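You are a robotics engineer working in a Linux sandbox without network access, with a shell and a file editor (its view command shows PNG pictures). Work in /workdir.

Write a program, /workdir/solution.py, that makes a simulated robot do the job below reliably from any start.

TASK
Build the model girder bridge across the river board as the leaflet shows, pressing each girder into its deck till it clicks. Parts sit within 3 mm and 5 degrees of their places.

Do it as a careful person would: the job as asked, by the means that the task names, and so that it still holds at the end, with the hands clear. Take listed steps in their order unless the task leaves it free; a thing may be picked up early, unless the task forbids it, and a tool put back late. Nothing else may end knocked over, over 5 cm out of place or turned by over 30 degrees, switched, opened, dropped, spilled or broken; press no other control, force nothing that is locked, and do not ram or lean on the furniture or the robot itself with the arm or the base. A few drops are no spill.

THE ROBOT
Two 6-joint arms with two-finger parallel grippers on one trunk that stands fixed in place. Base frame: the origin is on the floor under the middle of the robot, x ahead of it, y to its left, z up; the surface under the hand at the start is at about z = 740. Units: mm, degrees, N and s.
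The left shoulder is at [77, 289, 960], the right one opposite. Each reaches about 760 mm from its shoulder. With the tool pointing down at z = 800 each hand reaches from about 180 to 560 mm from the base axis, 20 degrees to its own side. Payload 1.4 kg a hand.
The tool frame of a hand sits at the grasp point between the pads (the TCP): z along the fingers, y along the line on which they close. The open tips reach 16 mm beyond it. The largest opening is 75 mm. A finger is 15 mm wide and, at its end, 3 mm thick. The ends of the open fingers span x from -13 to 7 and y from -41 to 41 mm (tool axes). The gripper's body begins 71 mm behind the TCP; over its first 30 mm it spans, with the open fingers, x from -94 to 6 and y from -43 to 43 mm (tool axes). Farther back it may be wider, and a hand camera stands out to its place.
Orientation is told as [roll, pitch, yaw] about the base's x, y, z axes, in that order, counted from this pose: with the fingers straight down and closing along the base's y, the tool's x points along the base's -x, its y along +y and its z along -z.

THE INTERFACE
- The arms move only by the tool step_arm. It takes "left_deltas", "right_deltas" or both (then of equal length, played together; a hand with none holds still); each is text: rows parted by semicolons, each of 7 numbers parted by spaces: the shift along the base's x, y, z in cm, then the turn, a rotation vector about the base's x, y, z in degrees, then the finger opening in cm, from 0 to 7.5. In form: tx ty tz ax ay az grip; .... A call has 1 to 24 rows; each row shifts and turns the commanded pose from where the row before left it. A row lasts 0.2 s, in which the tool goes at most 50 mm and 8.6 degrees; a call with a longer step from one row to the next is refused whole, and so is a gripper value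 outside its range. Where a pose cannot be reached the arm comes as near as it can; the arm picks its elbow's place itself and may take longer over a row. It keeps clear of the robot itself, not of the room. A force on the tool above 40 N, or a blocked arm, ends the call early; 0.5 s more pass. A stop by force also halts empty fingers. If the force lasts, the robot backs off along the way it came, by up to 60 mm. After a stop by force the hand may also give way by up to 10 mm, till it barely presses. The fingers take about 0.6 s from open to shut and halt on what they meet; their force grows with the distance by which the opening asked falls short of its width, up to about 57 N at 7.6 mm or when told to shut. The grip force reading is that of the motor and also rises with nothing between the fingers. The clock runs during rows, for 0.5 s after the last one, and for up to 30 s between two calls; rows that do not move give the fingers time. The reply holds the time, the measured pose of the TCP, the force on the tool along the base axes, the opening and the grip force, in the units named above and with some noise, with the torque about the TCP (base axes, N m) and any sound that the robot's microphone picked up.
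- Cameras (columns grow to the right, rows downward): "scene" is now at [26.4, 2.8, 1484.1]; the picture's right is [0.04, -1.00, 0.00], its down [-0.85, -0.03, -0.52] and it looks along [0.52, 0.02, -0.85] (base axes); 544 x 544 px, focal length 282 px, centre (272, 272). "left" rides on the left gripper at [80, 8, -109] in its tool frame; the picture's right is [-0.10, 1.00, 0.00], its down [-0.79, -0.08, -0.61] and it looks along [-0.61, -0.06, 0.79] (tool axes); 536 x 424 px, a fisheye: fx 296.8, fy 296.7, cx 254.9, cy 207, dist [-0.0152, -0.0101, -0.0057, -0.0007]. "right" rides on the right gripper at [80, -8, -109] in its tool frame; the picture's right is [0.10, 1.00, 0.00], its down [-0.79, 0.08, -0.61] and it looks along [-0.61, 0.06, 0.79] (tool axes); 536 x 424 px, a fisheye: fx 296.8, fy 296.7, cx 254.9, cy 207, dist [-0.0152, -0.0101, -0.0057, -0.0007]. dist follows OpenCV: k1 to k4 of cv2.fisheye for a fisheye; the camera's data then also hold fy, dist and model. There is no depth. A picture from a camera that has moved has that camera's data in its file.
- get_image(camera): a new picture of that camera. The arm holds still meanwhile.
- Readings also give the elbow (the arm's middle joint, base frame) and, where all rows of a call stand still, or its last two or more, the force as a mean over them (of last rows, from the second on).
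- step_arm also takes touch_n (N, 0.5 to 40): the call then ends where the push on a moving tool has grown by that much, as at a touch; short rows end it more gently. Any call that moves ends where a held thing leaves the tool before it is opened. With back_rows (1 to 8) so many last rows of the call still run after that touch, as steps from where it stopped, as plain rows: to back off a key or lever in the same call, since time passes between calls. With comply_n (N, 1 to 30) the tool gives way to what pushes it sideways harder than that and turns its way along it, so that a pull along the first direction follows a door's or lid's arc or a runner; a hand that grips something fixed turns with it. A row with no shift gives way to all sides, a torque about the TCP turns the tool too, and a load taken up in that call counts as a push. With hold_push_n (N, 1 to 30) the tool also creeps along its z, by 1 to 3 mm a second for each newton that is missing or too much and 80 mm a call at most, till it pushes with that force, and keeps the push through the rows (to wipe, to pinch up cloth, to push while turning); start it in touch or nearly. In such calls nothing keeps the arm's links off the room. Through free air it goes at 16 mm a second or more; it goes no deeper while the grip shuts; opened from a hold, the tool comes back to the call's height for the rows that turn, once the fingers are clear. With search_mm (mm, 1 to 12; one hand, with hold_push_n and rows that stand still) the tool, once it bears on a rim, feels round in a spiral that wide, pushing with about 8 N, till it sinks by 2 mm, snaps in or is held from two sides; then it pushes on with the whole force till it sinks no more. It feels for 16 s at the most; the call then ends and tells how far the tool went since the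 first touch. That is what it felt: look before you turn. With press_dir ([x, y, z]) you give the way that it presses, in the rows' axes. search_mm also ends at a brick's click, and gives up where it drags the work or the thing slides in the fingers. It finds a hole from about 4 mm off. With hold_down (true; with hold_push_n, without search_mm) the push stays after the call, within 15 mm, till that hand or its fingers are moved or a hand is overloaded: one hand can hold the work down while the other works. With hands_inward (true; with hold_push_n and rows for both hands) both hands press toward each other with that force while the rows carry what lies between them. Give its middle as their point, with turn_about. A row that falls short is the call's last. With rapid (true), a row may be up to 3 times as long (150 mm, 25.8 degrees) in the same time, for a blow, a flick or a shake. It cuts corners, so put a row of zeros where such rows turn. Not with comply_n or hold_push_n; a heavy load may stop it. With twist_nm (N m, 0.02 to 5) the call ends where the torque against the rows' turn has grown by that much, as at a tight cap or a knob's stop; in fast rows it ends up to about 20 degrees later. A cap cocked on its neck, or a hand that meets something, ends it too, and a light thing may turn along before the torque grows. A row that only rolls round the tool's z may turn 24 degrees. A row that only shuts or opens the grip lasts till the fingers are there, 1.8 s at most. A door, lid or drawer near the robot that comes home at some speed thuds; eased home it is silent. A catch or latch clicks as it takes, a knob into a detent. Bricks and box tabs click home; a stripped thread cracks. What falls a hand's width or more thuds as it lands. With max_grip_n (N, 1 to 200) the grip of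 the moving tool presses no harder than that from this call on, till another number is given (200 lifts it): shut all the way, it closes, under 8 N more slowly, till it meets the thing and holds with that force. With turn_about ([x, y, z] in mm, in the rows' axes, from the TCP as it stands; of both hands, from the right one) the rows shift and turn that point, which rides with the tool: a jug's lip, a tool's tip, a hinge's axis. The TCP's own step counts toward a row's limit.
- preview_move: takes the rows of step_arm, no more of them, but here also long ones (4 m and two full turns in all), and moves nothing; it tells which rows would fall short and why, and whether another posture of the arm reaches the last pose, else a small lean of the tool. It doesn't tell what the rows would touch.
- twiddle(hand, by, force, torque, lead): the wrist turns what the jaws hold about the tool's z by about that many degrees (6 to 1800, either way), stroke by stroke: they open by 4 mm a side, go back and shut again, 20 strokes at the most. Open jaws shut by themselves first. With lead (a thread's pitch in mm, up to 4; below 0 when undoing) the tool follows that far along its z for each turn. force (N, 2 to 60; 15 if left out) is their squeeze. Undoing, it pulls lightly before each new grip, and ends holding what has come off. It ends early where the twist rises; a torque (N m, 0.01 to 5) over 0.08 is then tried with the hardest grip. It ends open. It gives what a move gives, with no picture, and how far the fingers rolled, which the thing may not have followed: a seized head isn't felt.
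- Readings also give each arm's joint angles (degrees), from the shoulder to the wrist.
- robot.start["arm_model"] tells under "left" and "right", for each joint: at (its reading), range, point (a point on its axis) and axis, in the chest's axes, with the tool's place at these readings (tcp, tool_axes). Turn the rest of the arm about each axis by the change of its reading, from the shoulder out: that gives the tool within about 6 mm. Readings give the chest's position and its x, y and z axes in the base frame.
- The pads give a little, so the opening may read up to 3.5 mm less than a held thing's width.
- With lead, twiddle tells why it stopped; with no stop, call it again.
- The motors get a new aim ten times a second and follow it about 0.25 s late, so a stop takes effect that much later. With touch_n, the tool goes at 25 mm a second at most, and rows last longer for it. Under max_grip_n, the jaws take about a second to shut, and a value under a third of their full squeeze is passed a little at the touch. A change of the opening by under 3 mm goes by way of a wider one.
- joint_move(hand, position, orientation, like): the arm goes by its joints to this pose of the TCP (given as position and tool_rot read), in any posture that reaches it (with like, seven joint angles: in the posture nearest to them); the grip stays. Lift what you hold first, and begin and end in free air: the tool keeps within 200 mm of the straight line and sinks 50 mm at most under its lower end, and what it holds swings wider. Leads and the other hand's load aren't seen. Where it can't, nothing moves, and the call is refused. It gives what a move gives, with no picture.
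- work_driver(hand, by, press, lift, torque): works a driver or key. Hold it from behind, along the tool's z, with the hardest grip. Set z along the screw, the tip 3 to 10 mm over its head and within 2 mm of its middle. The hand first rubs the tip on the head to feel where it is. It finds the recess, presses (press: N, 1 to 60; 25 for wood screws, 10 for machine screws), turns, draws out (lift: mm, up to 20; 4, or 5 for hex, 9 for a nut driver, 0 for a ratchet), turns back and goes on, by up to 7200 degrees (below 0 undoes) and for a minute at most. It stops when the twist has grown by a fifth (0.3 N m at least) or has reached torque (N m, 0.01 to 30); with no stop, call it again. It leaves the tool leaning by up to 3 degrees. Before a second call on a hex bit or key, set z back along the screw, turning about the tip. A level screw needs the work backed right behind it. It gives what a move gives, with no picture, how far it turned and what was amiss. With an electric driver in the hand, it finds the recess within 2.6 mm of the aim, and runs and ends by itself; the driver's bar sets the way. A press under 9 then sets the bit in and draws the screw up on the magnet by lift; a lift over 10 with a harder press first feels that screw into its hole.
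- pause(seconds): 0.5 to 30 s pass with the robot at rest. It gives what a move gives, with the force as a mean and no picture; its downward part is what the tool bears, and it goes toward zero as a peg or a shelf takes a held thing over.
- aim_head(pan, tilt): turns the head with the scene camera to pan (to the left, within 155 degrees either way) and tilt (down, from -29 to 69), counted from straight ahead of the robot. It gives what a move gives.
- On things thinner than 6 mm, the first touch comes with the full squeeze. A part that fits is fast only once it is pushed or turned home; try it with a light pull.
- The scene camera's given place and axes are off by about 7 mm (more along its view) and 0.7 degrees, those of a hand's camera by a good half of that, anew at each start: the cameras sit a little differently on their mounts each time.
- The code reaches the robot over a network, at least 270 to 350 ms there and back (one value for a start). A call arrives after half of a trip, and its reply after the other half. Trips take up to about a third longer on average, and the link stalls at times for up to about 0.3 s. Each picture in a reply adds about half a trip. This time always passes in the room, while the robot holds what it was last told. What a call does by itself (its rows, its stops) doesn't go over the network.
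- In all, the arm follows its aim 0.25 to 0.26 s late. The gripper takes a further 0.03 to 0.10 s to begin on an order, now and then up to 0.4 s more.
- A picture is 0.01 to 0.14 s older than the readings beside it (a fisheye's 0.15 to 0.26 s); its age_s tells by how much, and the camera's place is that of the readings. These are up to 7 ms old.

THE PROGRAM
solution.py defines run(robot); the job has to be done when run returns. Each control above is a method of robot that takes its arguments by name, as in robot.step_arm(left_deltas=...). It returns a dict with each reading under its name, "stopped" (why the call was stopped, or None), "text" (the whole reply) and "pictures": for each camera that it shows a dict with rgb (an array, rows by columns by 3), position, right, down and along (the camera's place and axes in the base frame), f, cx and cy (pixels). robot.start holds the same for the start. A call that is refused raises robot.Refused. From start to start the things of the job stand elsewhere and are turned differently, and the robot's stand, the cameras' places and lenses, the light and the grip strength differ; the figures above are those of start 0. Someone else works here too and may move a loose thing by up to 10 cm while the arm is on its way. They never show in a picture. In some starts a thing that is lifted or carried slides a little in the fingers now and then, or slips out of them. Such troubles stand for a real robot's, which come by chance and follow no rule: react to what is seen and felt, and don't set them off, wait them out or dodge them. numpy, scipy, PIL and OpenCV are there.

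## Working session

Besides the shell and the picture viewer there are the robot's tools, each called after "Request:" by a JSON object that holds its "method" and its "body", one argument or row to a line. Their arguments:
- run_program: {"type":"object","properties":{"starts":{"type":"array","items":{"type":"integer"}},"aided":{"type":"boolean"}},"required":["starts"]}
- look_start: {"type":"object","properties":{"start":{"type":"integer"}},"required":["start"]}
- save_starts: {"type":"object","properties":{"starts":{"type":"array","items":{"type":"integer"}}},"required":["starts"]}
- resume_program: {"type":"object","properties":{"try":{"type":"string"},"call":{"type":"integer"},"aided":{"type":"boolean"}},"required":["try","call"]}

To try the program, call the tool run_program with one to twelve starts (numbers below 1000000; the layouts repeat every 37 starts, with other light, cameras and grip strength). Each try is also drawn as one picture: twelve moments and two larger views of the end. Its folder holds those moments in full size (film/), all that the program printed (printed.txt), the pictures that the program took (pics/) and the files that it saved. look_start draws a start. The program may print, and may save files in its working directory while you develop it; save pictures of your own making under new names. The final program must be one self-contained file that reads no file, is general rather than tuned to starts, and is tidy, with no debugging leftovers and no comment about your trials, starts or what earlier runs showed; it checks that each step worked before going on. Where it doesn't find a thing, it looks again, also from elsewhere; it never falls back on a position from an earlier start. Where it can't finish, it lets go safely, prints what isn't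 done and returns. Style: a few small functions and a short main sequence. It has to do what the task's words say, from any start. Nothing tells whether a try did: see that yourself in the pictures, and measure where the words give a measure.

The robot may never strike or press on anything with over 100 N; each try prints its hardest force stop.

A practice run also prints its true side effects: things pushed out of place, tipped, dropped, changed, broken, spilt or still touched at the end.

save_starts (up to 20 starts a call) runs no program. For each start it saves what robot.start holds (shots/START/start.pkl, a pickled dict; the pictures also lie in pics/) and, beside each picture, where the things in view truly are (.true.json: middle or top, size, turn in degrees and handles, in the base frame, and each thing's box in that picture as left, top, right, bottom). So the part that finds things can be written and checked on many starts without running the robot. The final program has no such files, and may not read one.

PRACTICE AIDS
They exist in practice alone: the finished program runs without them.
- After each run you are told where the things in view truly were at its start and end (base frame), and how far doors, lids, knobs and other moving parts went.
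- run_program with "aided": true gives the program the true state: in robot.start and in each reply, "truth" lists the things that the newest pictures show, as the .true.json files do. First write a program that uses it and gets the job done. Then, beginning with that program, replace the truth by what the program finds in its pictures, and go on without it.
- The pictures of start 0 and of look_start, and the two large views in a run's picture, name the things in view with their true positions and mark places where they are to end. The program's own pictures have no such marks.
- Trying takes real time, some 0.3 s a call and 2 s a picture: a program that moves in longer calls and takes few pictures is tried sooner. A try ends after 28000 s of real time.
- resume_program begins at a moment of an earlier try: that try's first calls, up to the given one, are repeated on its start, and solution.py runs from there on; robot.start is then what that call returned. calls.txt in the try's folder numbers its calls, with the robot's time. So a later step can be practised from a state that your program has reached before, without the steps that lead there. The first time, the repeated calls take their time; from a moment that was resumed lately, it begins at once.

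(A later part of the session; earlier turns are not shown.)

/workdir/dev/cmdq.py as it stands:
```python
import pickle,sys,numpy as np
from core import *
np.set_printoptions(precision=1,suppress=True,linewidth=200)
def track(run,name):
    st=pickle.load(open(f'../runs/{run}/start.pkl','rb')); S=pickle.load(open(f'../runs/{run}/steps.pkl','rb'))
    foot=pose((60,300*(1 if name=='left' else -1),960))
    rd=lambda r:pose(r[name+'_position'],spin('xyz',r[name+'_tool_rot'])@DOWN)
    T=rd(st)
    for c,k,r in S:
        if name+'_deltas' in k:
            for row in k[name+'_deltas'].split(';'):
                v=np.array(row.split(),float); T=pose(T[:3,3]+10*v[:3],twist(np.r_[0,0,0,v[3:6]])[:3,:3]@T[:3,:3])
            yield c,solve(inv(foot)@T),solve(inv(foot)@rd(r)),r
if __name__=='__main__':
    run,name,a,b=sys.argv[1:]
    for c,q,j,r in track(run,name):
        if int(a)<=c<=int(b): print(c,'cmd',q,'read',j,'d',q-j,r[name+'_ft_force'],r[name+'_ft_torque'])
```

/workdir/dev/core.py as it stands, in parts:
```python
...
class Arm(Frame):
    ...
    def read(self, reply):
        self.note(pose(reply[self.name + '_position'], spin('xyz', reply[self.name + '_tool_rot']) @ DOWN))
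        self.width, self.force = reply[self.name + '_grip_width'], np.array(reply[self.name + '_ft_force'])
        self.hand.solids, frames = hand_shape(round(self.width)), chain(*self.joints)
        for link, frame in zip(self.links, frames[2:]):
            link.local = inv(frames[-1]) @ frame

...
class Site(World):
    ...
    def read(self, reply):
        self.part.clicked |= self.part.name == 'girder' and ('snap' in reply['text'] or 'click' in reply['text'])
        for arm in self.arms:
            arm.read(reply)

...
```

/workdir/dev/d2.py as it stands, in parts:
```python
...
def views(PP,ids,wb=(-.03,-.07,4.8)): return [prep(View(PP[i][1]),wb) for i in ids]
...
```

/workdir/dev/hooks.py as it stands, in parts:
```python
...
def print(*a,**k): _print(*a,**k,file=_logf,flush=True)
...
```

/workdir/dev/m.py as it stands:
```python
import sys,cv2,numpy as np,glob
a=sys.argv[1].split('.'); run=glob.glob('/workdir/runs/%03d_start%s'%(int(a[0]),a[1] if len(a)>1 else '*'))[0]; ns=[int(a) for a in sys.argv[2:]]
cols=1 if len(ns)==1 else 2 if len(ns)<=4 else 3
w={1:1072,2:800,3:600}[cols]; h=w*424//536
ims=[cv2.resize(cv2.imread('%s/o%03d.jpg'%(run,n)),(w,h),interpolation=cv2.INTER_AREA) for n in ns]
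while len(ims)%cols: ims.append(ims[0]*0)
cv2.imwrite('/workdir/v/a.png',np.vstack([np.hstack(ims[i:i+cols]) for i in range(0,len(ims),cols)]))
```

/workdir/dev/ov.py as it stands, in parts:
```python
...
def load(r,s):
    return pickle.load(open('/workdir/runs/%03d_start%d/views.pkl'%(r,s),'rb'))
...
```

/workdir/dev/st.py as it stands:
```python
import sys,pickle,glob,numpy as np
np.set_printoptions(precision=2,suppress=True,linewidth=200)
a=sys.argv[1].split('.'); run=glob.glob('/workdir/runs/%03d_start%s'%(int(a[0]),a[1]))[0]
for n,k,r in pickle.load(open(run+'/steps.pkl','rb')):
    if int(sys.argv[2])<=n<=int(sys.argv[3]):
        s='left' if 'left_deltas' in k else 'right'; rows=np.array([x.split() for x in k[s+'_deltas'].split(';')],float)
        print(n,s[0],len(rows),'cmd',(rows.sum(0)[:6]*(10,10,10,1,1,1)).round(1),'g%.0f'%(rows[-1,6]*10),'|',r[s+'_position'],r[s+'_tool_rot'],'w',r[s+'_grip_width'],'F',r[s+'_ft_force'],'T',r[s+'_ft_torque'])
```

```bash
cd /workdir; sed -n 150,185p runs/028_start4/log.txt | cut -c1-230; echo ....; sed -n 522,545p runs/028_start4/log.txt | cut -c1-200; echo; sed -n 152,205p runs/028_start2/log.txt | grep -v 'would fall' | cut -c1-200
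```

```text
  move left 170 calls 1 miss [-0.1 0.1 -0.2 0.1 -0.1 0.1] F [-0.2 0 0.9] q3 27
  move left 171 calls 1 miss [-0.3 0.1 0 -0.3 0.3 0.1] F [0.8 0.8 1.1] q3 27
  #173 river board ok 0.75/263 0.75/263 0.75/263 d[-0.6 -0.9 -0.5 -0.1 0 -0.1] err[3.1 -1.5 0.7 0.4]
  #173 abutment ok 0.60/37 0.62/38 0.61/38 d[0.1 0 0 0 0 0] err[2.4 -1 0.2 -0.4]
   miss 173 [0.5 0 0.2 0.1 0.1 0.3] [-8.5 2.3 9]
   settle 0 True [-0.3 0]
  #178 river board ok 0.76/377 0.76/377 0.76/376 d[-0.1 -0.8 1.5 -0.1 -0.1 -0.1] err[3.1 -1.5 0.7 0.4]
  #178 abutment ok 0.72/71 0.72/71 0.73/71 d[0 0 0 0 0 0] err[1.7 -1.3 0.1 -0.1]
   miss 178 [0.1 -0.4 0.1 0 -0.3 0.5] [3 -1.2 -2]
== install footing [0 0 20] call 178 t 367.8 cpu 97
  take footing left 100 4.2 [0 0 15] [-0.7 0.7 -0.3] [0.1 -0.2 -1]
  swing left 180 at [215.4 431.6 814.3] miss [1.4 -0.2 -3.6 -0.5 -0.1 -0.3] q [43 2 51 41 -15 86]
  #181 footing ok 0.76/54 0.76/55 0.77/56 0.75/53 0.29/-24 0.21/-43 0.12/-49 0.23/-29 0.16/-31 d[-1.6 0.7 0 1.4 -0.6 0.8] err[1.2 -0.2 -0.4 1]
   TEXT 182 ["left hand out of reach, approached as far as the arm can: row 3 (row 3: the arm would meet the robot's body; short by 4.0 mm and 0.0 degrees)"]
Trying again: the left arm was sent out of reach.
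   TRUTH [([221.0, 416.0, 759.0], -136.0, 6)]
  swing left 190 at [235.7 418.4 887.5] miss [-0.6 0.4 -0.9 0.3 0.1 0.5] q [40 9 29 60 -2 -12]
  #191 river board ok 0.76/66 0.77/67 0.78/68 d[-0.7 -1.1 0.6 -0.2 0 -0.1] err[3.1 -1.5 0.7 0.3]
  #191 footing ok 0.73/52 0.73/52 0.73/52 0.73/52 0.21/-40 0.22/-29 0.17/-39 0.16/-47 0.12/-55 d[-1.5 -2 1.1 -0.2 1.8 0.2] err[1.1 -1.4 0.4 1.2]
   TRUTH [([221.0, 416.0, 759.0], -136.0, 6)]
== install footing [0 0 20] call 191 t 400.8 cpu 107
  take footing left 100 9.7 [0 0 15] [-0.7 0.7 -0.2] [0.1 -0.2 -1]
  swing left 193 at [215.4 429.3 815.6] miss [-0.3 1.7 0.4 0.3 -0.7 -0.7] q [41 2 52 40 -14 83]
  #194 footing ok 0.75/53 0.75/53 0.75/53 0.75/54 0.16/-45 0.14/-58 0.16/-50 0.19/-50 0.19/-28 d[0.5 2 0.1 1.4 -0.5 -0.1] err[1.1 -1.4 0.4 1.2]
   TEXT 195 ["left hand out of reach, approached as far as the arm can: row 2 (row 2: the arm would meet the robot's body; short by 4.0 mm and 0.0 degrees)"]
Trying again: the left arm was sent out of reach.
   TRUTH [([221.0, 416.0, 759.0], -136.0, 6)]
  swing right 203 at [270 -440 975] miss [-0.8 -0.8 -0.9 0 -0.3 -0.1] q [-32 6 9 75 -3 2]
  swing left 205 at [235.6 417.1 888.3] miss [-1.5 0.4 -1.7 0.2 -0.1 0.7] q [39 9 29 60 -2 -12]
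  #206 river board ok 0.76/69 0.77/70 0.79/73 d[-1.4 -1.6 0.7 -0.3 0.2 -0.1] err[3.1 -1.4 0.6 0.2]
  #206 footing ok 0.70/47 0.70/47 0.70/47 0.71/48 0.18/-30 0.16/-32 0.17/-40 0.13/-55 0.17/-39 d[-0.2 0.2 0.2 -0.7 0.7 -0.1] err[1.2 -1 0.5 1.1]
   TRUTH [([221.0, 416.0, 759.0], -136.0, 6)]
== install footing [0 0 20] call 206 t 436.7 cpu 117
  take footing left 104 15.2 [0 0 15] [-0.7 0.7 0.1] [-0.2 0 -1]
  swing left 208 at [230 415.2 817.5] miss [1 -0.4 1.2 0.2 0.2 -0.9] q [22 9 48 40 3 64]
  #209 footing ok 0.72/43 0.72/44 0.73/44 0.72/45 0.14/-51 0.16/-44 0.17/-41 0.21/-31 0.27/-25 d[-1.4 0.9 0.7 -0.1 -0.6 -0.3] err[1 -0.8 0.9 0.9]
....
   miss 538 [0.1 0.2 0.5 0.2 0.4 0] [-3.4 -0.6 -2.6]
== install bracing [0 0 75] call 538 t 1131.5 cpu 267
  take bracing left 273 12.3 [23.6 -24 11] [0 0.9 -0.3] [0 -0.3 -0.9]
  swing right 541 at [270 -440 975] miss [-0.3 -2.1 -0.4 -0.4 0.1 -0.3] q [-32 5 10 75 -2 2]
   TEXT 542 ["left hand would fall short: row 24 (row 24: the arm would meet the robot's body; short by 4.0 mm and 0.0 degrees; no clear posture reaches the last pose from here; it does with the tool 
   TEXT 543 ["left hand would fall short: row 24 (row 24: the arm would meet the robot's body; short by 3.0 mm and 0.0 degrees; no clear posture reaches the last pose from here; it does with the tool 
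   TEXT 544 ["left hand would fall short: row 24 (row 24: the arm would meet the robot's body; short by 4.0 mm and 0.0 degrees; no clear posture reaches the last pose from here; it does with the tool 
   TEXT 545 ["left hand would fall short: row 24 (row 24: the arm would meet the robot's body; short by 5.0 mm and 0.0 degrees; no clear posture reaches the last pose from here; it does with the tool 
   TEXT 546 ["left hand would fall short: row 24 (row 24: the arm would meet the robot's body; short by 4.0 mm and 0.0 degrees; no clear posture reaches the last pose from here; it does with the tool 
   TEXT 547 ["left hand would fall short: row 24 (row 24: the arm would meet the robot's body; short by 5.0 mm and 0.0 degrees; no clear posture reaches the last pose from here; it does with the tool 
Trying again: the left arm finds no way.
   TRUTH [([197.0, -94.0, 757.0], -91.0, 0), ([198.0, 56.0, 757.0], -91.0, 0)]
  swing right 555 at [270 -440 975] miss [0.7 -1.1 -1.6 -0.3 -0.1 0] q [-32 5 10 75 -3 2]
  swing left 557 at [213.4 46.4 871.1] miss [-1.7 -1.6 -2.8 -0.4 0.2 -0.2] q [-49 19 18 56 -8 -51]
  #558 river board ok 0.82/51 0.82/51 0.83/51 d[-1.8 2.7 -1.6 0.2 0.4 0.4] err[3.6 -1.3 0.6 0.5]
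  #558 bracing ok 0.64/84 0.68/90 0.64/86 0.65/89 0.26/-70 0.24/-78 0.16/-121 0.13/-129 0.14/-126 d[0.4 -0.2 -0.5 -0.6 -0.8 0] err[1.8 -0.9 -0.9 0.3]
   TRUTH [([197.0, -94.0, 757.0], -91.0, 0), ([198.0, 56.0, 757.0], -91.0, 0)]
== install bracing [0 0 75] call 558 t 1161.7 cpu 271
  take bracing right 290 14.0 [23.6 24 11] [0 -0.9 -0.3] [0 0.3 -0.9]
  swing left 560 at [270 440 975] miss [2.5 2.5 0.6 0.7 -0.3 -0.5] q [36 5 11 73 -1 -2]
  swing right 563 at [223 57.3 817.1] miss [0.4 2.3 -1.1 0 0.2 0.5] q [66 27 18 26 6 -22]
  #564 bracing ok 0.69/99 0.69/100 0.69/101 0.69/100 0.69/100 0.16/-115 0.16/-112 0.22/-83 0.22/-84 d[-0.9 0 0.5 0.3 0.3 0.1] err[1.7 -1 -0.7 0.4]
  move right 565 calls 1 miss [-0.1 0.3 0.4 0.1 0.2 -0.1] F [-0.5 -2.7 1] q3 17
  #566 bracing ok 0.67/112 0.67/112 0.67/112 d[-0.4 0.4 -0.2 0.1 -0.1 0] err[1.7 -1 -0.7 0.4]

  move left 174 calls 1 miss [-0.1 -0.9 -0.2 0.1 0.1 -0.4] F [-0.9 -0.4 0.7] q3 36
  #176 river board ok 0.78/323 0.78/324 0.78/324 d[0.7 1.4 -1 0.1 -0.1 0.2] err[9.6 -1.8 0.7 0.1]
  #176 abutment ok 0.66/36 0.67/38 0.67/37 d[0.1 0 0 0 0 0] err[10.4 -1 0.4 0.1]
   miss 176 [0.8 -0.6 0.2 -0.1 -0.2 0] [-3.1 -0.2 11.6]
   settle 0 True [-0.5 0.4]
  #181 river board ok 0.77/433 0.77/434 0.77/434 d[0.8 0.3 1.1 0 -0.1 0] err[9.6 -1.7 0.7 0.1]
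  #181 abutment ok 0.67/56 0.67/57 0.69/58 d[-0.1 0 0 0 0 0] err[10.9 -1 0.7 0.1]
   miss 181 [0.6 -0.6 0.5 -0.1 -1.2 0] [2.5 -0.1 -1.7]
== install footing [0 0 20] call 181 t 369.5 cpu 97
  take footing left 172 3.8 [20 0 15] [-0.1 -1 0] [0 0 -1]
  swing left 183 at [220.7 390.2 812.5] miss [-1.3 2.9 -1.8 0.1 0 -0.3] q [40 2 54 36 2 -47]
  #184 footing ok 0.73/49 0.74/49 0.74/49 0.75/51 0.75/50 0.17/-42 0.75/51 0.75/50 0.47/4 d[-1.7 -1.1 -1.4 0.6 -2 0.7] err[9.4 -0.9 -0.6 -0.3]
   TEXT 185 ["left hand out of reach, approached as far as the arm can: row 1 (row 1: the arm would meet the robot's body; short by 3.0 mm and 0.0 degrees)"]
Trying again: the left arm was sent out of reach.
   TRUTH [([210.0, 412.0, 754.0], -4.0, 0)]
  swing left 194 at [225.1 399.8 883] miss [0.3 0.3 2.2 0.5 0 -0.4] q [18 -1 41 56 6 42]
  #195 river board ok 0.81/23 0.82/23 0.80/22 d[-2.4 -0.1 -1.8 0 0.4 0] err[9.5 -1.7 0.7 0.1]
  #195 footing ok 0.65/38 0.66/39 0.66/39 0.66/39 0.66/39 0.20/-36 0.16/-34 0.18/-39 0.24/-25 d[-1.2 0.3 0.4 -0.8 1.8 -0.3] err[9 -0.4 -0.5 -0.7]
   TRUTH [([210.0, 412.0, 754.0], -4.0, 0)]
== install footing [0 0 20] call 195 t 403.0 cpu 106
  take footing left 99 7.3 [0 0 15] [-0.1 -0.9 -0.3] [0 0.3 -0.9]
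Trying again: the left arm finds no way.
   TRUTH [([210.0, 412.0, 754.0], -4.0, 0)]
  swing right 209 at [270 -440 975] miss [-1 -0.5 -2.4 -0.2 -0.3 -0.2] q [-34 5 10 75 1 1]
  swing left 211 at [231.4 414.2 883.1] miss [0.3 1.2 -2.2 -0.5 -0.5 0.5] q [39 7 32 60 0 -11]
  #212 river board ok 0.68/189 0.68/192 0.67/190 d[-0.6 -2.3 1.1 -0.4 0.2 0.2] err[9.7 -1.9 0.7 0.1]
  #212 footing ok 0.74/32 0.73/30 0.74/40 0.76/37 0.72/25 0.19/-34 0.22/-32 0.16/-46 0.14/-34 d[-0.3 0.1 -0.3 1.3 -0.9 0.6] err[8.6 -0.7 -0.8 -0.1]
   TRUTH [([210.0, 412.0, 754.0], -4.0, 0)]
== install footing [0 0 20] call 212 t 431.3 cpu 115
  take footing left 103 9.7 [0 0 15] [-0.1 -1 0] [0 0 -1]
Trying again: the left arm finds no way.
   TRUTH [([210.0, 412.0, 754.0], -4.0, 0)]
  swing left 223 at [245.4 360.7 870.3] miss [0.7 2.4 -1.6 0.6 -0.3 0.6] q [15 -14 50 55 20 -96]
  #224 river board ok 0.81/68 0.82/69 0.82/68 d[-3 -1.5 -1.6 -0.2 0.4 0] err[9.7 -1.9 0.7 0.2]
  #224 footing ok 0.74/51 0.74/51 0.74/51 0.74/50 0.29/-22 0.74/52 0.24/-33 0.19/-41 0.16/-43 d[1.5 1.5 -0.5 -0.1 -3.2 -0.6] err[8.7 0.3 -1.1 -0.5]
   TRUTH [([210.0, 412.0, 754.0], -4.0, 0)]
== install footing [0 0 20] call 224 t 452.9 cpu 124
  take footing left 109 16.5 [0 0 15] [-0.1 -0.9 0.5] [0 -0.5 -0.9]
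  swing left 226 at [219.2 438.9 804.9] miss [-2.3 -1.4 -1.7 -0.1 -0.2 -0.9] q [60 33 27 54 -13 -24]
  #227 footing ok 0.76/47 0.76/47 0.76/47 0.77/48 0.77/49 0.18/-40 0.17/-33 0.18/-34 0.17/-36 d[0.3 -3.9 2.6 -0.9 0.4 0.4] err[8.9 -0.3 -0.3 -0.4]
  move left 229 calls 2 miss [0.2 -0.6 1.4 -0.1 0 0.2] F [-1.3 -1.9 0.8] q3 32
  #230 footing ok 0.72/56 0.72/56 0.72/56 d[-0.1 -1.1 0.6 -0.1 0.2 -0.1] err[9 -0.3 -0.1 -0.4]
```

```bash
cd /workdir; sed -n 520,590p runs/028_start2/log.txt | grep -v 'river board ok\|  move' | cut -c1-190; echo; sed -n 290,320p runs/028_start30/log.txt | cut -c1-230
```

```text
  #558 deck ok 0.35/13 0.36/17 d[0 0 0 0 0 0] err[9.1 -2.7 0.5 0]
  #558 bracing ok 0.61/31 0.63/33 0.64/33 d[0.9 -0.1 1.8 0.1 0 0] err[9.4 -1.9 -0.8 -0.1]
   miss 558 [2.3 -1.2 7.2 -0.8 -0.7 -0.1] [-3.8 3.3 13.8]
   settle 0 False [-1.4 0.7]
  #561 deck ok 0.35/13 0.36/15 d[0 0 0 0 0 0] err[9.1 -2.6 0.5 0.1]
  #562 deck ok 0.42/34 0.41/32 d[0 0.1 0.1 0 0 0] err[9.1 -2.6 0.5 0.1]
  #561 bracing ok 0.58/33 0.63/39 0.64/40 d[0 -0.7 -1 0 0.1 0] err[8.3 -2.6 0.7 0.2]
  #562 bracing ok 0.38/20 0.40/25 0.40/25 d[0 0.2 0.4 0.8 0.1 0] err[8.3 -2.4 1 0.2]
   miss 562 [0.2 0.5 12 0.9 0.1 0.1] [-1.7 0.7 -0.5]
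  #567 deck ok 0.35/12 0.35/13 d[-0.1 0 0 0 0 0] err[8.9 -2.7 0.5 0]
  #567 bracing ok 0.55/14 0.55/14 0.55/14 d[-0.5 0.3 -0.3 0.1 0.1 0] err[8 -2.5 0.3 -0.1]
   miss 567 [-1.9 -0.5 1.3 -0.2 -0.1 -0.1] [1.1 -0.6 3.3]
   settle 1 True [0.3 0.7]
  #572 deck ok 0.35/12 0.35/12 d[0 0 0 0 0 0] err[8.9 -1.8 0.5 0]
  #572 bracing ok 0.65/44 0.66/45 0.66/45 d[0.2 0 -0.1 0.1 0 0] err[9.7 -2.3 -0.3 0.1]
   miss 572 [-0.3 -2.2 7.7 0 0.3 0.1] [-0.8 1.3 -1.4]
Trying again: the bracing does not sit right.
   TRUTH [([477.0, 38.0, 903.0], -87.0, 0), ([242.0, 205.0, 757.0], -90.0, 0)]
  swing right 577 at [270 -440 975] miss [0.6 -1 -1.4 0.3 0.2 0.5] q [-34 4 11 74 1 1]
  swing left 579 at [445.1 17.9 967.9] miss [0 0.1 0.7 0.1 -0.6 1] q [-44 27 -13 50 32 -50]
  #580 bracing ok 0.68/44 0.68/43 0.68/43 0.24/-12 0.23/-12 0.25/-11 0.30/-6 0.21/-14 0.25/-6 d[-0.2 0 0.4 -0.2 -0.3 -0.4] err[9.5 -2.3 0 -0.3]
   TRUTH [([477.0, 38.0, 903.0], -87.0, 0), ([242.0, 205.0, 757.0], -90.0, 0)]
== install bracing [0 0 75] call 580 t 1165.0 cpu 284
  take bracing left 115 1.8 [0 0 11] [0 0.9 0.5] [0 0.5 -0.9]
  swing left 583 at [251.3 176.2 814.6] miss [-0.2 0.4 -2.7 0.6 0.9 -0.8] q [-54 30 28 55 16 31]
  #584 bracing ok 0.75/126 0.74/126 0.75/131 0.75/131 0.75/131 0.75/126 0.18/-105 0.19/-106 0.18/-109 d[-1.3 2.6 1.1 0.2 0.4 -0.2] err[9.1 -1.4 -0.3 -0.2]
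  #587 bracing ok 0.71/154 0.72/161 0.72/161 d[0 0.8 0.1 0.3 0.1 0.1] err[9.1 -1.4 -0.4 -0.1]
  #590 bracing ok 0.68/142 0.68/142 0.68/142 d[0 1.1 0.1 0.3 0 0] err[9.2 -1.3 -0.5 0]
  #594 bracing ok 0.68/148 0.68/148 0.68/148 d[0.9 0.3 0 0.4 -0.8 0.2] err[9.1 -1.9 -0.3 0]
  swing left 597 at [475.4 224 940.1] miss [1.2 -2 -0.9 -0.7 -0.5 0.1] q [7 30 -5 66 -28 -87]
  swing right 600 at [389 168.4 998.2] miss [-1.6 1.2 1.3 0.2 0.2 -0.1] q [59 35 -24 31 -16 15]
  #601 bracing ok 0.65/46 0.66/48 0.65/49 d[1.2 -0.2 -4 1.8 -0.4 -0.6] err[8.1 -2.4 0.2 -0.1]
  #603 deck ok 0.37/15 0.38/18 d[0 0 0 0 0 0] err[9.6 -1.8 1.1 -0.4]
  #604 deck ok 0.39/28 0.40/31 d[0 0 0.2 0 0 0] err[9.6 -1.8 1.1 -0.4]
  #603 bracing ok 0.61/38 0.64/46 0.65/48 d[0.1 -0.4 -2.4 0.9 -0.1 0] err[9.2 -1.7 0.1 -0.1]
  #604 bracing ok 0.55/72 0.55/73 0.55/72 d[-0.1 0.1 0.3 -0.1 0 -0.1] err[9.2 -1.7 0.2 -0.2]
   miss 604 [0.1 0.3 18.5 -0.5 0.1 0.2] [-0.6 -0.5 1.7]
  #609 deck ok 0.37/15 0.38/18 d[0 0 0 0 0 0] err[9.7 -1.9 1.1 -0.4]
  #609 bracing ok 0.56/19 0.61/21 0.60/21 d[0.2 1.1 0.2 0.3 -0.1 0] err[9.1 -3.5 0.4 -0.3]
   miss 609 [0.3 0.2 0.8 1.2 0.2 0.2] [2.7 2.1 6.3]
   settle 0 True [-0.2 -0.1]
  #614 deck ok 0.37/17 0.38/18 d[0 0 0 0 0 0.1] err[8.8 -2.1 1.1 -0.3]
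  #614 bracing ok 0.63/35 0.64/35 0.63/36 d[0.2 0.1 -0.1 0.1 0 0] err[8.8 -2.8 0.5 -0.4]
   miss 614 [-0.3 -0.7 0.9 0.5 0 0] [-1.4 -0.8 -1.1]
== install bracing [0 0 75] call 614 t 1233.6 cpu 296
  take bracing right 98 2.0 [0 0 11] [0 -0.6 -0.8] [0 0.8 -0.6]
  swing left 616 at [270 440 975] miss [1.7 0.8 -0.6 0.4 0.2 -0.1] q [36 4 12 74 0 0]
  swing right 618 at [488.6 -9.9 945.8] miss [0 0.9 -0.6 -0.1 -0.2 0.6] q [24 39 -23 50 47 -58]
  #619 bracing ok 0.49/8 0.49/7 0.50/8 0.00/-6 0.49/1 0.53/2 0.00/-6 0.00/-6 0.71/6 d[-0.7 -0.6 0.3 -0.2 0 -0.2] err[9.3 -2.3 0.2 -0.4]

  #349 river board ok 0.66/213 0.66/215 0.66/215 d[0.2 0.4 0.1 0 0 0] err[-4.8 -0.7 0.7 0]
  #349 deck ok 0.58/112 0.58/112 0.57/111 d[-0.3 -0.4 -0.9 -0.7 0.1 0] err[-5.8 -0.7 1.1 0.1]
   miss 349 [0.3 -1 0.7 -0.1 -0.1 0.1] [-4.4 -0.7 4.1]
   settle 0 True [-0.2 0.6]
  #354 river board ok 0.64/390 0.65/404 0.65/404 d[0.1 0.1 0.1 0 0 0] err[-4.8 -0.6 0.7 0]
  #354 deck ok 0.61/173 0.61/174 0.61/173 d[0.3 -0.2 -0.1 -0.1 0 -0.1] err[-5.9 -0.7 0.8 -0.2]
   miss 354 [0.3 -1 0.4 0.2 0.1 -0.2] [-2.3 1.2 -0.7]
== install deck [0 92 76] call 354 t 683.4 cpu 161
  take deck left 189 5.6 [0 55 12.5] [-0.3 0.8 -0.5] [0.1 -0.4 -0.9]
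  swing right 356 at [270 -440 975] miss [-0.6 -1.4 -0.2 -0.7 -0.1 0.1] q [-33 6 9 73 -2 -1]
  swing left 358 at [253.3 -183 811.9] miss [-1.3 0 -1.7 0.3 0.3 -0.8] q [-67 47 -13 27 -4 -2]
  #359 deck NO 0.05/-170 0.05/-151 0.05/-166 0.15/-65 0.15/-67 0.21/-68 0.17/-74 0.14/-88 0.18/-44 d[0 0 0 0 0 0] err
  #359 deck NO 0.05/-131 0.05/-118 0.07/-127 d[0 0 0 0 0 0] err
Trying again: the deck is not where it was.
   TRUTH [([545.0, -121.0, 823.0], -90.0, 0), ([260.0, 222.0, 752.0], 86.0, 3)]
  swing left 368 at [270 440 975] miss [0.9 0.4 -0.9 0.6 0.1 0.2] q [35 6 9 75 -1 -5]
  swing right 370 at [275.3 -245.6 870.8] miss [1 1.6 -0.7 0.1 0.3 0.2] q [28 7 34 53 -8 -44]
  #371 river board ok 0.71/181 0.71/182 0.72/182 d[-4.9 -1.5 -4 -0.6 0.5 0.3] err[-5.1 -0.7 0.7 -0.1]
  #371 deck NO 0.04/-265 0.04/-264 0.05/-289 0.13/-111 0.14/-140 0.10/-109 0.10/-122 0.07/-145 0.06/-149 d[0 0 0 0 0 0] err
   TRUTH [([545.0, -121.0, 823.0], -90.0, 0), ([260.0, 222.0, 752.0], 86.0, 3)]
== install deck [0 92 76] call 371 t 721.2 cpu 165
  swing right 373 at [240.8 -288.9 929.8] miss [1.7 0.9 0.5 0.8 -0.4 -0.3] q [10 -20 40 64 8 -74]
  #374 river board ok 0.65/270 0.65/271 0.65/270 d[-1.2 -1.7 -2.7 0 0.3 -0.1] err[-5.1 -0.8 0.7 0]
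  #374 deck NO 0.05/-219 0.19/-55 0.17/-116 0.20/-62 0.13/-7 0.00/-6 0.01/-13 d[0 0 0 0 0 0] err
  swing right 376 at [225.3 -334.6 938.6] miss [0.2 -1 -0.4 -0.5 0 -0.9] q [-4 -14 35 66 -1 -30]
  #377 river board ok 0.82/75 0.81/75 0.81/75 d[-1 -2 -2.7 -0.1 0.3 -0.3] err[-5.1 -0.8 0.7 0]
  #377 deck NO 0.07/-192 0.16/-91 0.29/-20 0.15/-46 0.16/-95 0.13/-93 0.11/-101 d[0 0 0 0 0 0] err
  swing right 379 at [280.1 -286.2 915.6] miss [1.4 1.4 -0.2 0.5 -0.6 1.2] q [2 -17 42 48 11 -43]
  #380 river board ok 0.64/249 0.64/250 0.64/250 d[-1 2.2 -0.9 0 0.1 0.2] err[-4.9 -0.6 0.7 -0.1]
  #380 deck NO 0.05/-254 0.19/-92 0.12/-77 0.19/-74 0.19/-93 0.11/-84 0.16/-76 d[0 0 0 0 0 0] err
  swing right 382 at [275 -384.4 915.6] miss [1.9 -0.1 2.2 -0.1 -0.3 -0.3] q [-24 -12 39 52 17 -65]
```

```bash
cd /workdir; grep -n ' deck ' runs/028_start30/log.txt | head -32 | cut -c1-210; python - <<'E'
import pickle
V=pickle.load(open('/workdir/runs/028_start30/views.pkl','rb'))
last=None
for v in V:
    d=[(t['centre'],t['yaw']) for t in v['truth'] if t['name']=='bridge deck']
    if d!=last and v['no']<420 : print(v['no'],d)
    last=d
E
```

```text
55:  #87 deck NO 0.04/-221 0.39/-15 0.41/-9 0.35/-30 0.34/-34 0.30/-45 0.20/-65 d[0 0 0 0 0 0] err
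56:  #87 deck NO 0.04/-222 0.37/-20 0.37/-21 0.34/-35 0.32/-39 0.28/-51 0.28/-54 d[0 0 0 0 0 0] err
69:  #101 deck NO 0.02/-191 0.29/-33 0.14/-93 0.35/-20 0.13/-107 0.13/-89 0.27/-46 d[0 0 0 0 0 0] err
70:  #101 deck NO 0.02/-191 0.34/-21 0.23/-45 0.28/-24 0.34/-14 0.28/-41 0.21/-54 d[0 0 0 0 0 0] err
73:  #104 deck ok 0.04/-156 0.78/63 0.76/64 0.51/12 0.51/12 0.40/-10 0.40/-10 d[-64.8 -245.2 8.4 3.1 3.9 18.4] err[-6.7 0.9 4.4 0.7]
74:  #104 deck NO 0.04/-156 0.26/-7 0.12/-26 0.21/-62 0.09/-33 0.16/-102 0.07/-40 d[0 0 0 0 0 0] err
77:  #107 deck ok 0.76/237 0.76/237 0.54/74 0.59/110 0.49/36 0.48/26 0.39/-35 d[2.3 0.3 -5.3 0 -3.8 -0.6] err[-5.5 1.2 -0.5 0]
80:  #110 deck NO 0.03/-202 0.35/-19 0.37/-17 0.37/-16 0.34/-22 0.13/-34 0.26/-36 d[0 0 0 0 0 0] err
84:  #115 deck NO 0.05/-124 0.16/-86 0.15/-78 0.17/-50 0.22/-33 0.13/-105 0.36/-12 d[0 0 0 0 0 0] err
88:  #120 deck ok 0.04/-156 0.44/0 0.69/110 0.51/22 0.20/-113 0.76/99 0.23/-69 d[-69.3 -229.3 5.7 2.3 1.4 17.7] err[-11.8 15.2 1.7 0]
91:  #123 deck ok 0.63/63 0.69/184 0.52/44 0.08/-126 0.17/-104 0.12/-131 0.08/-94 d[1.4 -1.1 -0.1 0.6 -0.2 0.1] err[-10.8 14.2 1.8 0.1]
267:== install deck [0 -92 76] call 318 t 606.0 cpu 148
268:  take deck right 144 2.9 [0 15 12.5] [0.3 -0.8 0.5] [0.1 -0.4 -0.9]
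271:  #325 deck ok 0.70/74 0.70/86 0.64/75 0.62/91 0.64/83 0.77/72 0.66/97 0.19/-39 0.53/17 d[-1.5 -0.4 -0.1 -0.1 -0.5 0.2] err[-9 -0.2 -0.5 0]
273:  #327 deck ok 0.70/112 0.74/124 0.66/98 d[0.2 -0.5 0.5 -0.1 -0.6 -0.3] err[-9.4 -0.3 -0.5 -0.1]
275:  #329 deck ok 0.73/134 0.73/121 0.73/125 d[0.7 -1.8 0.5 -0.2 -0.1 0] err[-9.1 -1.2 -0.5 -0.1]
277:  #334 deck ok 0.68/195 0.68/195 0.68/195 d[0.4 -0.9 -0.2 -0.4 -0.2 -0.1] err[-9.4 -1.1 0.4 -0.3]
281:  #341 deck ok 0.22/-34 0.58/109 0.59/115 0.49/77 0.59/116 0.21/-33 0.54/98 0.56/111 0.55/104 0.59/115 0.59/116 0.22/-35 0.54/98 0.58/115 0.29/-4 0.60/117 0.53/97 0.24/-16 0.52/95 0.48/79 0.22/-34 d[-3 -0.1
284:  #343 deck ok 0.54/102 0.54/101 0.54/101 d[-0.2 -0.2 -2.5 -0.2 0.2 0] err[-5.6 -0.6 0.5 -0.1]
285:  #344 deck ok 0.49/98 0.52/112 0.53/114 d[-0.1 -2 2.7 0.5 0.2 0.2] err[-5.7 -2.6 3.2 0.1]
291:  #349 deck ok 0.58/112 0.58/112 0.57/111 d[-0.3 -0.4 -0.9 -0.7 0.1 0] err[-5.8 -0.7 1.1 0.1]
295:  #354 deck ok 0.61/173 0.61/174 0.61/173 d[0.3 -0.2 -0.1 -0.1 0 -0.1] err[-5.9 -0.7 0.8 -0.2]
297:== install deck [0 92 76] call 354 t 683.4 cpu 161
298:  take deck left 189 5.6 [0 55 12.5] [-0.3 0.8 -0.5] [0.1 -0.4 -0.9]
301:  #359 deck NO 0.05/-170 0.05/-151 0.05/-166 0.15/-65 0.15/-67 0.21/-68 0.17/-74 0.14/-88 0.18/-44 d[0 0 0 0 0 0] err
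302:  #359 deck NO 0.05/-131 0.05/-118 0.07/-127 d[0 0 0 0 0 0] err
303:Trying again: the deck is not where it was.
308:  #371 deck NO 0.04/-265 0.04/-264 0.05/-289 0.13/-111 0.14/-140 0.10/-109 0.10/-122 0.07/-145 0.06/-149 d[0 0 0 0 0 0] err
310:== install deck [0 92 76] call 371 t 721.2 cpu 165
313:  #374 deck NO 0.05/-219 0.19/-55 0.17/-116 0.20/-62 0.13/-7 0.00/-6 0.01/-13 d[0 0 0 0 0 0] err
316:  #377 deck NO 0.07/-192 0.16/-91 0.29/-20 0.15/-46 0.16/-95 0.13/-93 0.11/-101 d[0 0 0 0 0 0] err
319:  #380 deck NO 0.05/-254 0.19/-92 0.12/-77 0.19/-74 0.19/-93 0.11/-84 0.16/-76 d[0 0 0 0 0 0] err
6 [([290.0, -275.0, 752.0], 108.0), ([260.0, 222.0, 752.0], 86.0)]
334 [([291.0, -276.0, 778.0], 108.0), ([260.0, 222.0, 752.0], 86.0)]
341 [([541.0, -124.0, 848.0], -90.0), ([260.0, 222.0, 752.0], 86.0)]
343 [([547.0, -123.0, 841.0], -91.0), ([260.0, 222.0, 752.0], 86.0)]
349 [([545.0, -121.0, 823.0], -90.0), ([260.0, 222.0, 752.0], 86.0)]
```

```bash
cd /workdir; grep -n 'take bracing' runs/028_start2/log.txt; python dev/st.py 28.2 563 572 | cut -c1-200; python dev/m.py 28.2 562 567 572 580
```

```text
497:  take bracing left 177 3.9 [0 14 11] [0 0.9 -0.3] [0 -0.3 -0.9]
553:  take bracing left 115 1.8 [0 0 11] [0 0.9 0.5] [0 0.5 -0.9]
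586:  take bracing right 98 2.0 [0 0 11] [0 -0.6 -0.8] [0 0.8 -0.6]
563 l 2 cmd [-1.6  0.4  1.7 -0.9 -0.1 -0.1] g0 | [473.5, 58.8, 921.3] [-0.3, -21.1, -85.8] w 56.9 F [5.4, -3.2, 1.4] T [0.08, 0.04, -0.01]
564 l 2 cmd [ 1.4 -2.5 -0.1 -0.8 -0.6 -0.2] g0 | [475.8, 56.4, 921.5] [0.4, -22.2, -86.3] w 56.9 F [5.8, -4.0, 0.8] T [0.03, 0.01, 0.01]
565 l 2 cmd [-0.9 -0.1 -2.4  0.2  0.1  0. ] g0 | [474.5, 56.7, 919.8] [0.4, -22.2, -86.3] w 56.9 F [6.0, -3.3, 0.6] T [0.06, -0.01, 0.01]
566 l 9 cmd [  0.3  -0.5 -14.2   0.2   0.1   0. ] g0 | [474.7, 54.8, 911.1] [0.5, -22.2, -86.5] w 56.9 F [1.1, -0.6, 3.3] T [0.08, 0.08, 0.0]
568 l 2 cmd [-0.1 -1.4  5.5 -0.2 -0.2 -0.2] g0 | [474.7, 54.1, 915.9] [0.5, -22.1, -86.5] w 56.9 F [-5.4, 4.0, -1.3] T [-0.02, -0.06, 0.0]
569 l 2 cmd [ 0.  -0.7  4.8  0.1  0.   0. ] g0 | [475.0, 52.8, 918.5] [0.7, -22.2, -86.7] w 56.9 F [5.4, -2.0, 2.2] T [0.01, 0.1, -0.03]
570 l 5 cmd [0. 0. 0. 0. 0. 0.] g73 | [475.3, 53.6, 918.5] [0.7, -22.2, -86.6] w 73.0 F [-0.3, -0.7, -0.4] T [0.01, -0.04, 0.03]
571 l 6 cmd [-0.7 20.  51.3  0.  -0.   0. ] g73 | [473.4, 72.3, 968.9] [0.7, -21.9, -86.4] w 73.0 F [-0.8, 1.3, -1.4] T [0.01, -0.03, 0.01]
```

View /workdir/v/a.png

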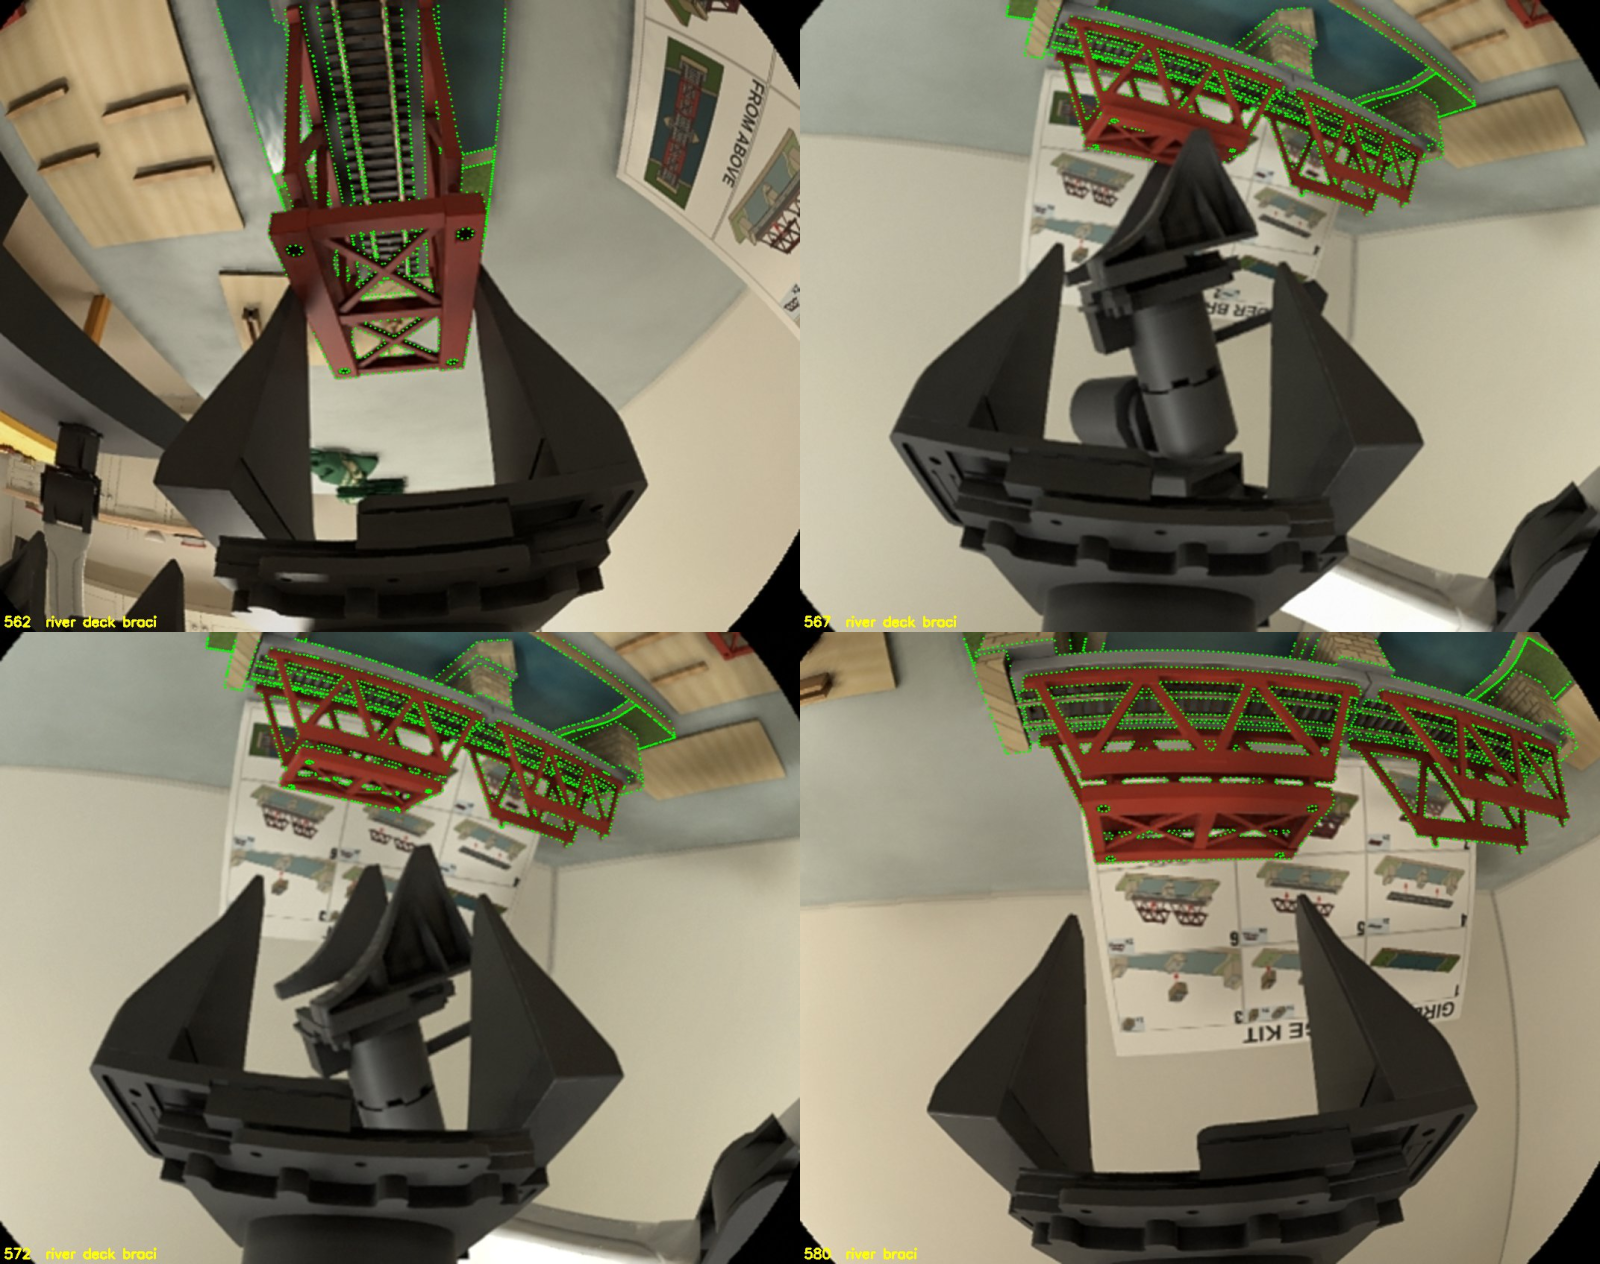

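```bash
cd /workdir/dev; python cmdq.py 028_start2 left 552 571; cat > /tmp/t.py <<'E'
import pickle,glob,numpy as np,re
np.set_printoptions(precision=1,suppress=True,linewidth=200)
for run in sorted(glob.glob('/workdir/runs/028_*')):
    S=pickle.load(open(run+'/steps.pkl','rb')); log=open(run+'/log.txt').read().split('\n')
    out=[]
    for i,l in enumerate(log):
        if l.startswith('== install'): name=l.split()[2]
        if 'settle' in l and 'True' in l and name!='girder':
            c=int([x for x in log[:i] if x.startswith('   miss')][-1].split()[1])
            k=[n for n,s in enumerate(S) if s[0]<c][-1]
            arm='left' if 'left_deltas' in S[k][1] else 'right'
            z=[S[k+n][2][arm+'_position'][2] for n in range(4)]
            out.append('%s %.1f %.1f'%(name[:2],z[1]-z[0],z[2]-z[0]))
    print(run[-7:],' | '.join(out))
E
python /tmp/t.py
```

```text
554 cmd [-28.1  44.3 -29.4  64.2 -19.2  56.5] read [-28.6  44.6 -36.1  69.7 -17.7  56.1] d [ 0.5 -0.3  6.7 -5.5 -1.5  0.4] [-4.9, 3.1, -0.6] [-0.02, 0.03, 0.03]
555 cmd [-28.1  44.8 -29.   63.6 -19.1  56.4] read [-28.6  44.7 -35.   68.4 -17.7  56.1] d [ 0.5  0.1  5.9 -4.8 -1.4  0.3] [2.9, -1.4, 0.9] [0.01, 0.05, -0.02]
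556 cmd [-28.1  45.1 -29.1  63.7 -19.1  56.3] read [-28.6  45.7 -36.3  69.3 -17.7  56.1] d [ 0.5 -0.6  7.2 -5.6 -1.4  0.2] [-5.9, 3.4, -1.1] [-0.02, -0.03, 0.01]
557 cmd [-28.1  44.7 -25.3  60.1 -19.   56.1] read [-28.5  44.1 -32.4  65.8 -18.1  56. ] d [ 0.4  0.6  7.1 -5.7 -1.   0.1] [-3.8, 3.3, 13.8] [0.08, 0.32, -0.08]
559 cmd [-28.   43.8 -25.8  60.6 -19.4  56.2] read [-28.6  44.5 -33.4  66.5 -18.1  55.9] d [ 0.6 -0.6  7.6 -6.  -1.4  0.3] [-5.1, 4.5, 2.9] [-0.12, 0.07, -0.03]
560 cmd [-28.   43.5 -27.3  63.3 -19.1  56.2] read [-28.5  44.5 -34.6  68.3 -17.6  55.7] d [ 0.5 -1.   7.3 -5.  -1.5  0.5] [-1.7, 0.7, -0.5] [-0.02, 0.03, -0.04]
563 cmd [-27.8  42.4 -25.8  62.4 -19.8  56.4] read [-28.3  43.7 -33.2  68.  -17.8  55.8] d [ 0.5 -1.3  7.4 -5.6 -2.   0.6] [5.4, -3.2, 1.4] [0.08, 0.04, -0.01]
564 cmd [-27.8  42.1 -25.1  61.1 -20.3  56.5] read [-28.2  43.3 -32.2  66.5 -18.5  56. ] d [ 0.4 -1.2  7.1 -5.3 -1.8  0.5] [5.8, -4.0, 0.8] [0.03, 0.01, 0.01]
565 cmd [-27.9  42.2 -24.8  60.9 -20.1  56.3] read [-28.2  42.8 -31.1  65.8 -18.5  55.9] d [ 0.3 -0.6  6.4 -4.8 -1.6  0.4] [6.0, -3.3, 0.6] [0.06, -0.01, 0.01]
566 cmd [-28.   42.9 -22.8  58.4 -19.9  56.2] read [-28.5  43.  -29.4  63.8 -18.4  55.9] d [ 0.5 -0.1  6.6 -5.4 -1.5  0.3] [1.1, -0.6, 3.3] [0.08, 0.08, 0.0]
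568 cmd [-28.1  42.6 -23.5  59.1 -20.   56.3] read [-28.6  43.2 -30.9  65.1 -18.3  55.8] d [ 0.5 -0.6  7.4 -6.  -1.7  0.5] [-5.4, 4.0, -1.3] [-0.02, -0.06, 0.0]
569 cmd [-28.2  42.6 -24.6  60.3 -19.9  56.2] read [-28.7  43.2 -31.5  65.4 -18.3  55.8] d [ 0.5 -0.6  6.9 -5.2 -1.6  0.4] [5.4, -2.0, 2.2] [0.01, 0.1, -0.03]
570 cmd [-28.2  42.6 -24.6  60.3 -19.9  56.2] read [-28.6  43.2 -31.4  65.4 -18.3  55.8] d [ 0.4 -0.5  6.8 -5.2 -1.6  0.4] [-0.3, -0.7, -0.4] [0.01, -0.04, 0.03]
571 cmd [-26.1  40.3 -32.3  71.1 -20.3  58.4] read [-26.7  42.4 -41.7  77.2 -18.4  57.5] d [ 0.7 -2.1  9.4 -6.1 -1.9  0.9] [-0.8, 1.3, -1.4] [0.01, -0.03, 0.01]
_start0 ab 0.7 0.8 | ab 0.6 0.8 | ab 0.6 0.8 | fo 0.8 0.9 | pi 0.4 0.5 | de 0.6 0.6 | de 0.6 0.7 | br 1.5 2.5 | br 0.7 0.8
start12 ab 1.1 2.0 | ab 0.9 0.9 | ab 0.5 0.9 | fo 0.8 1.3 | pi 0.7 0.7 | pi 0.5 0.7 | de 1.4 2.0 | de 0.8 0.9 | br 2.8 3.4 | br 0.8 1.0
start13 ab 0.8 1.2 | ab 1.1 1.3 | ab 0.8 1.0 | fo 0.7 1.8 | pi 1.0 1.7 | de 1.8 2.9 | de 0.4 0.4 | br 2.2 5.2 | br 0.8 1.0
_start2 ab 0.7 1.5 | ab 0.7 1.0 | ab 0.7 1.2 | fo 0.8 0.9 | fo 0.6 1.0 | pi 0.9 1.3 | de 0.8 0.8 | de 0.8 1.0 | br 4.8 7.4 | br 0.8 1.1 | br 0.6 2.8
start21 ab 1.1 1.2 | ab 0.7 0.9 | ab 0.8 0.9 | ab 0.9 1.0 | fo 0.9 1.7 | pi 0.7 1.6 | de 0.7 2.0 | de 0.7 0.7 | br 1.2 1.5 | br 0.4 0.6
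start25 ab -0.3 -0.2 | ab 1.2 1.2 | fo 0.8 1.0 | pi 0.6 0.8 | de 1.8 3.4 | de 0.6 0.8
start28 ab 1.1 1.4 | ab 0.8 1.2 | fo 0.9 1.1 | pi 0.8 0.7 | de 0.8 1.1 | de 2.1 1.5 | br 1.0 1.3 | br 0.5 0.5
start30 ab 1.1 1.0 | ab 0.9 1.6 | ab 0.8 0.6 | ab 0.4 0.7 | fo 0.6 0.8 | pi 3.9 6.3 | de 1.4 1.5 | de 1.1 1.4 | br 1.1 1.5 | br 1.3 2.3
start36 
_start4 ab 1.1 2.4 | ab 0.6 0.8 | ab 0.8 1.1 | fo 0.9 1.2 | fo 0.7 0.9 | pi 0.8 1.3 | de 1.0 2.1 | de 1.0 1.2 | br 1.0 1.1 | br 2.1 4.5
_start7 ab 0.5 0.7 | ab 0.7 0.9 | ab 0.7 1.0 | fo 0.6 0.7 | pi 0.6 0.6 | de 0.8 1.2 | de 0.5 0.4 | br 2.3 3.0 | br 1.7 4.6
_start9 ab 0.7 0.9 | ab 0.9 1.1 | ab 0.7 0.7 | ab 0.8 0.7 | fo 0.5 0.3 | pi 0.9 1.2 | de 1.5 2.3 | de 0.5 0.5 | br 2.7 4.4 | br 0.6 1.3
```

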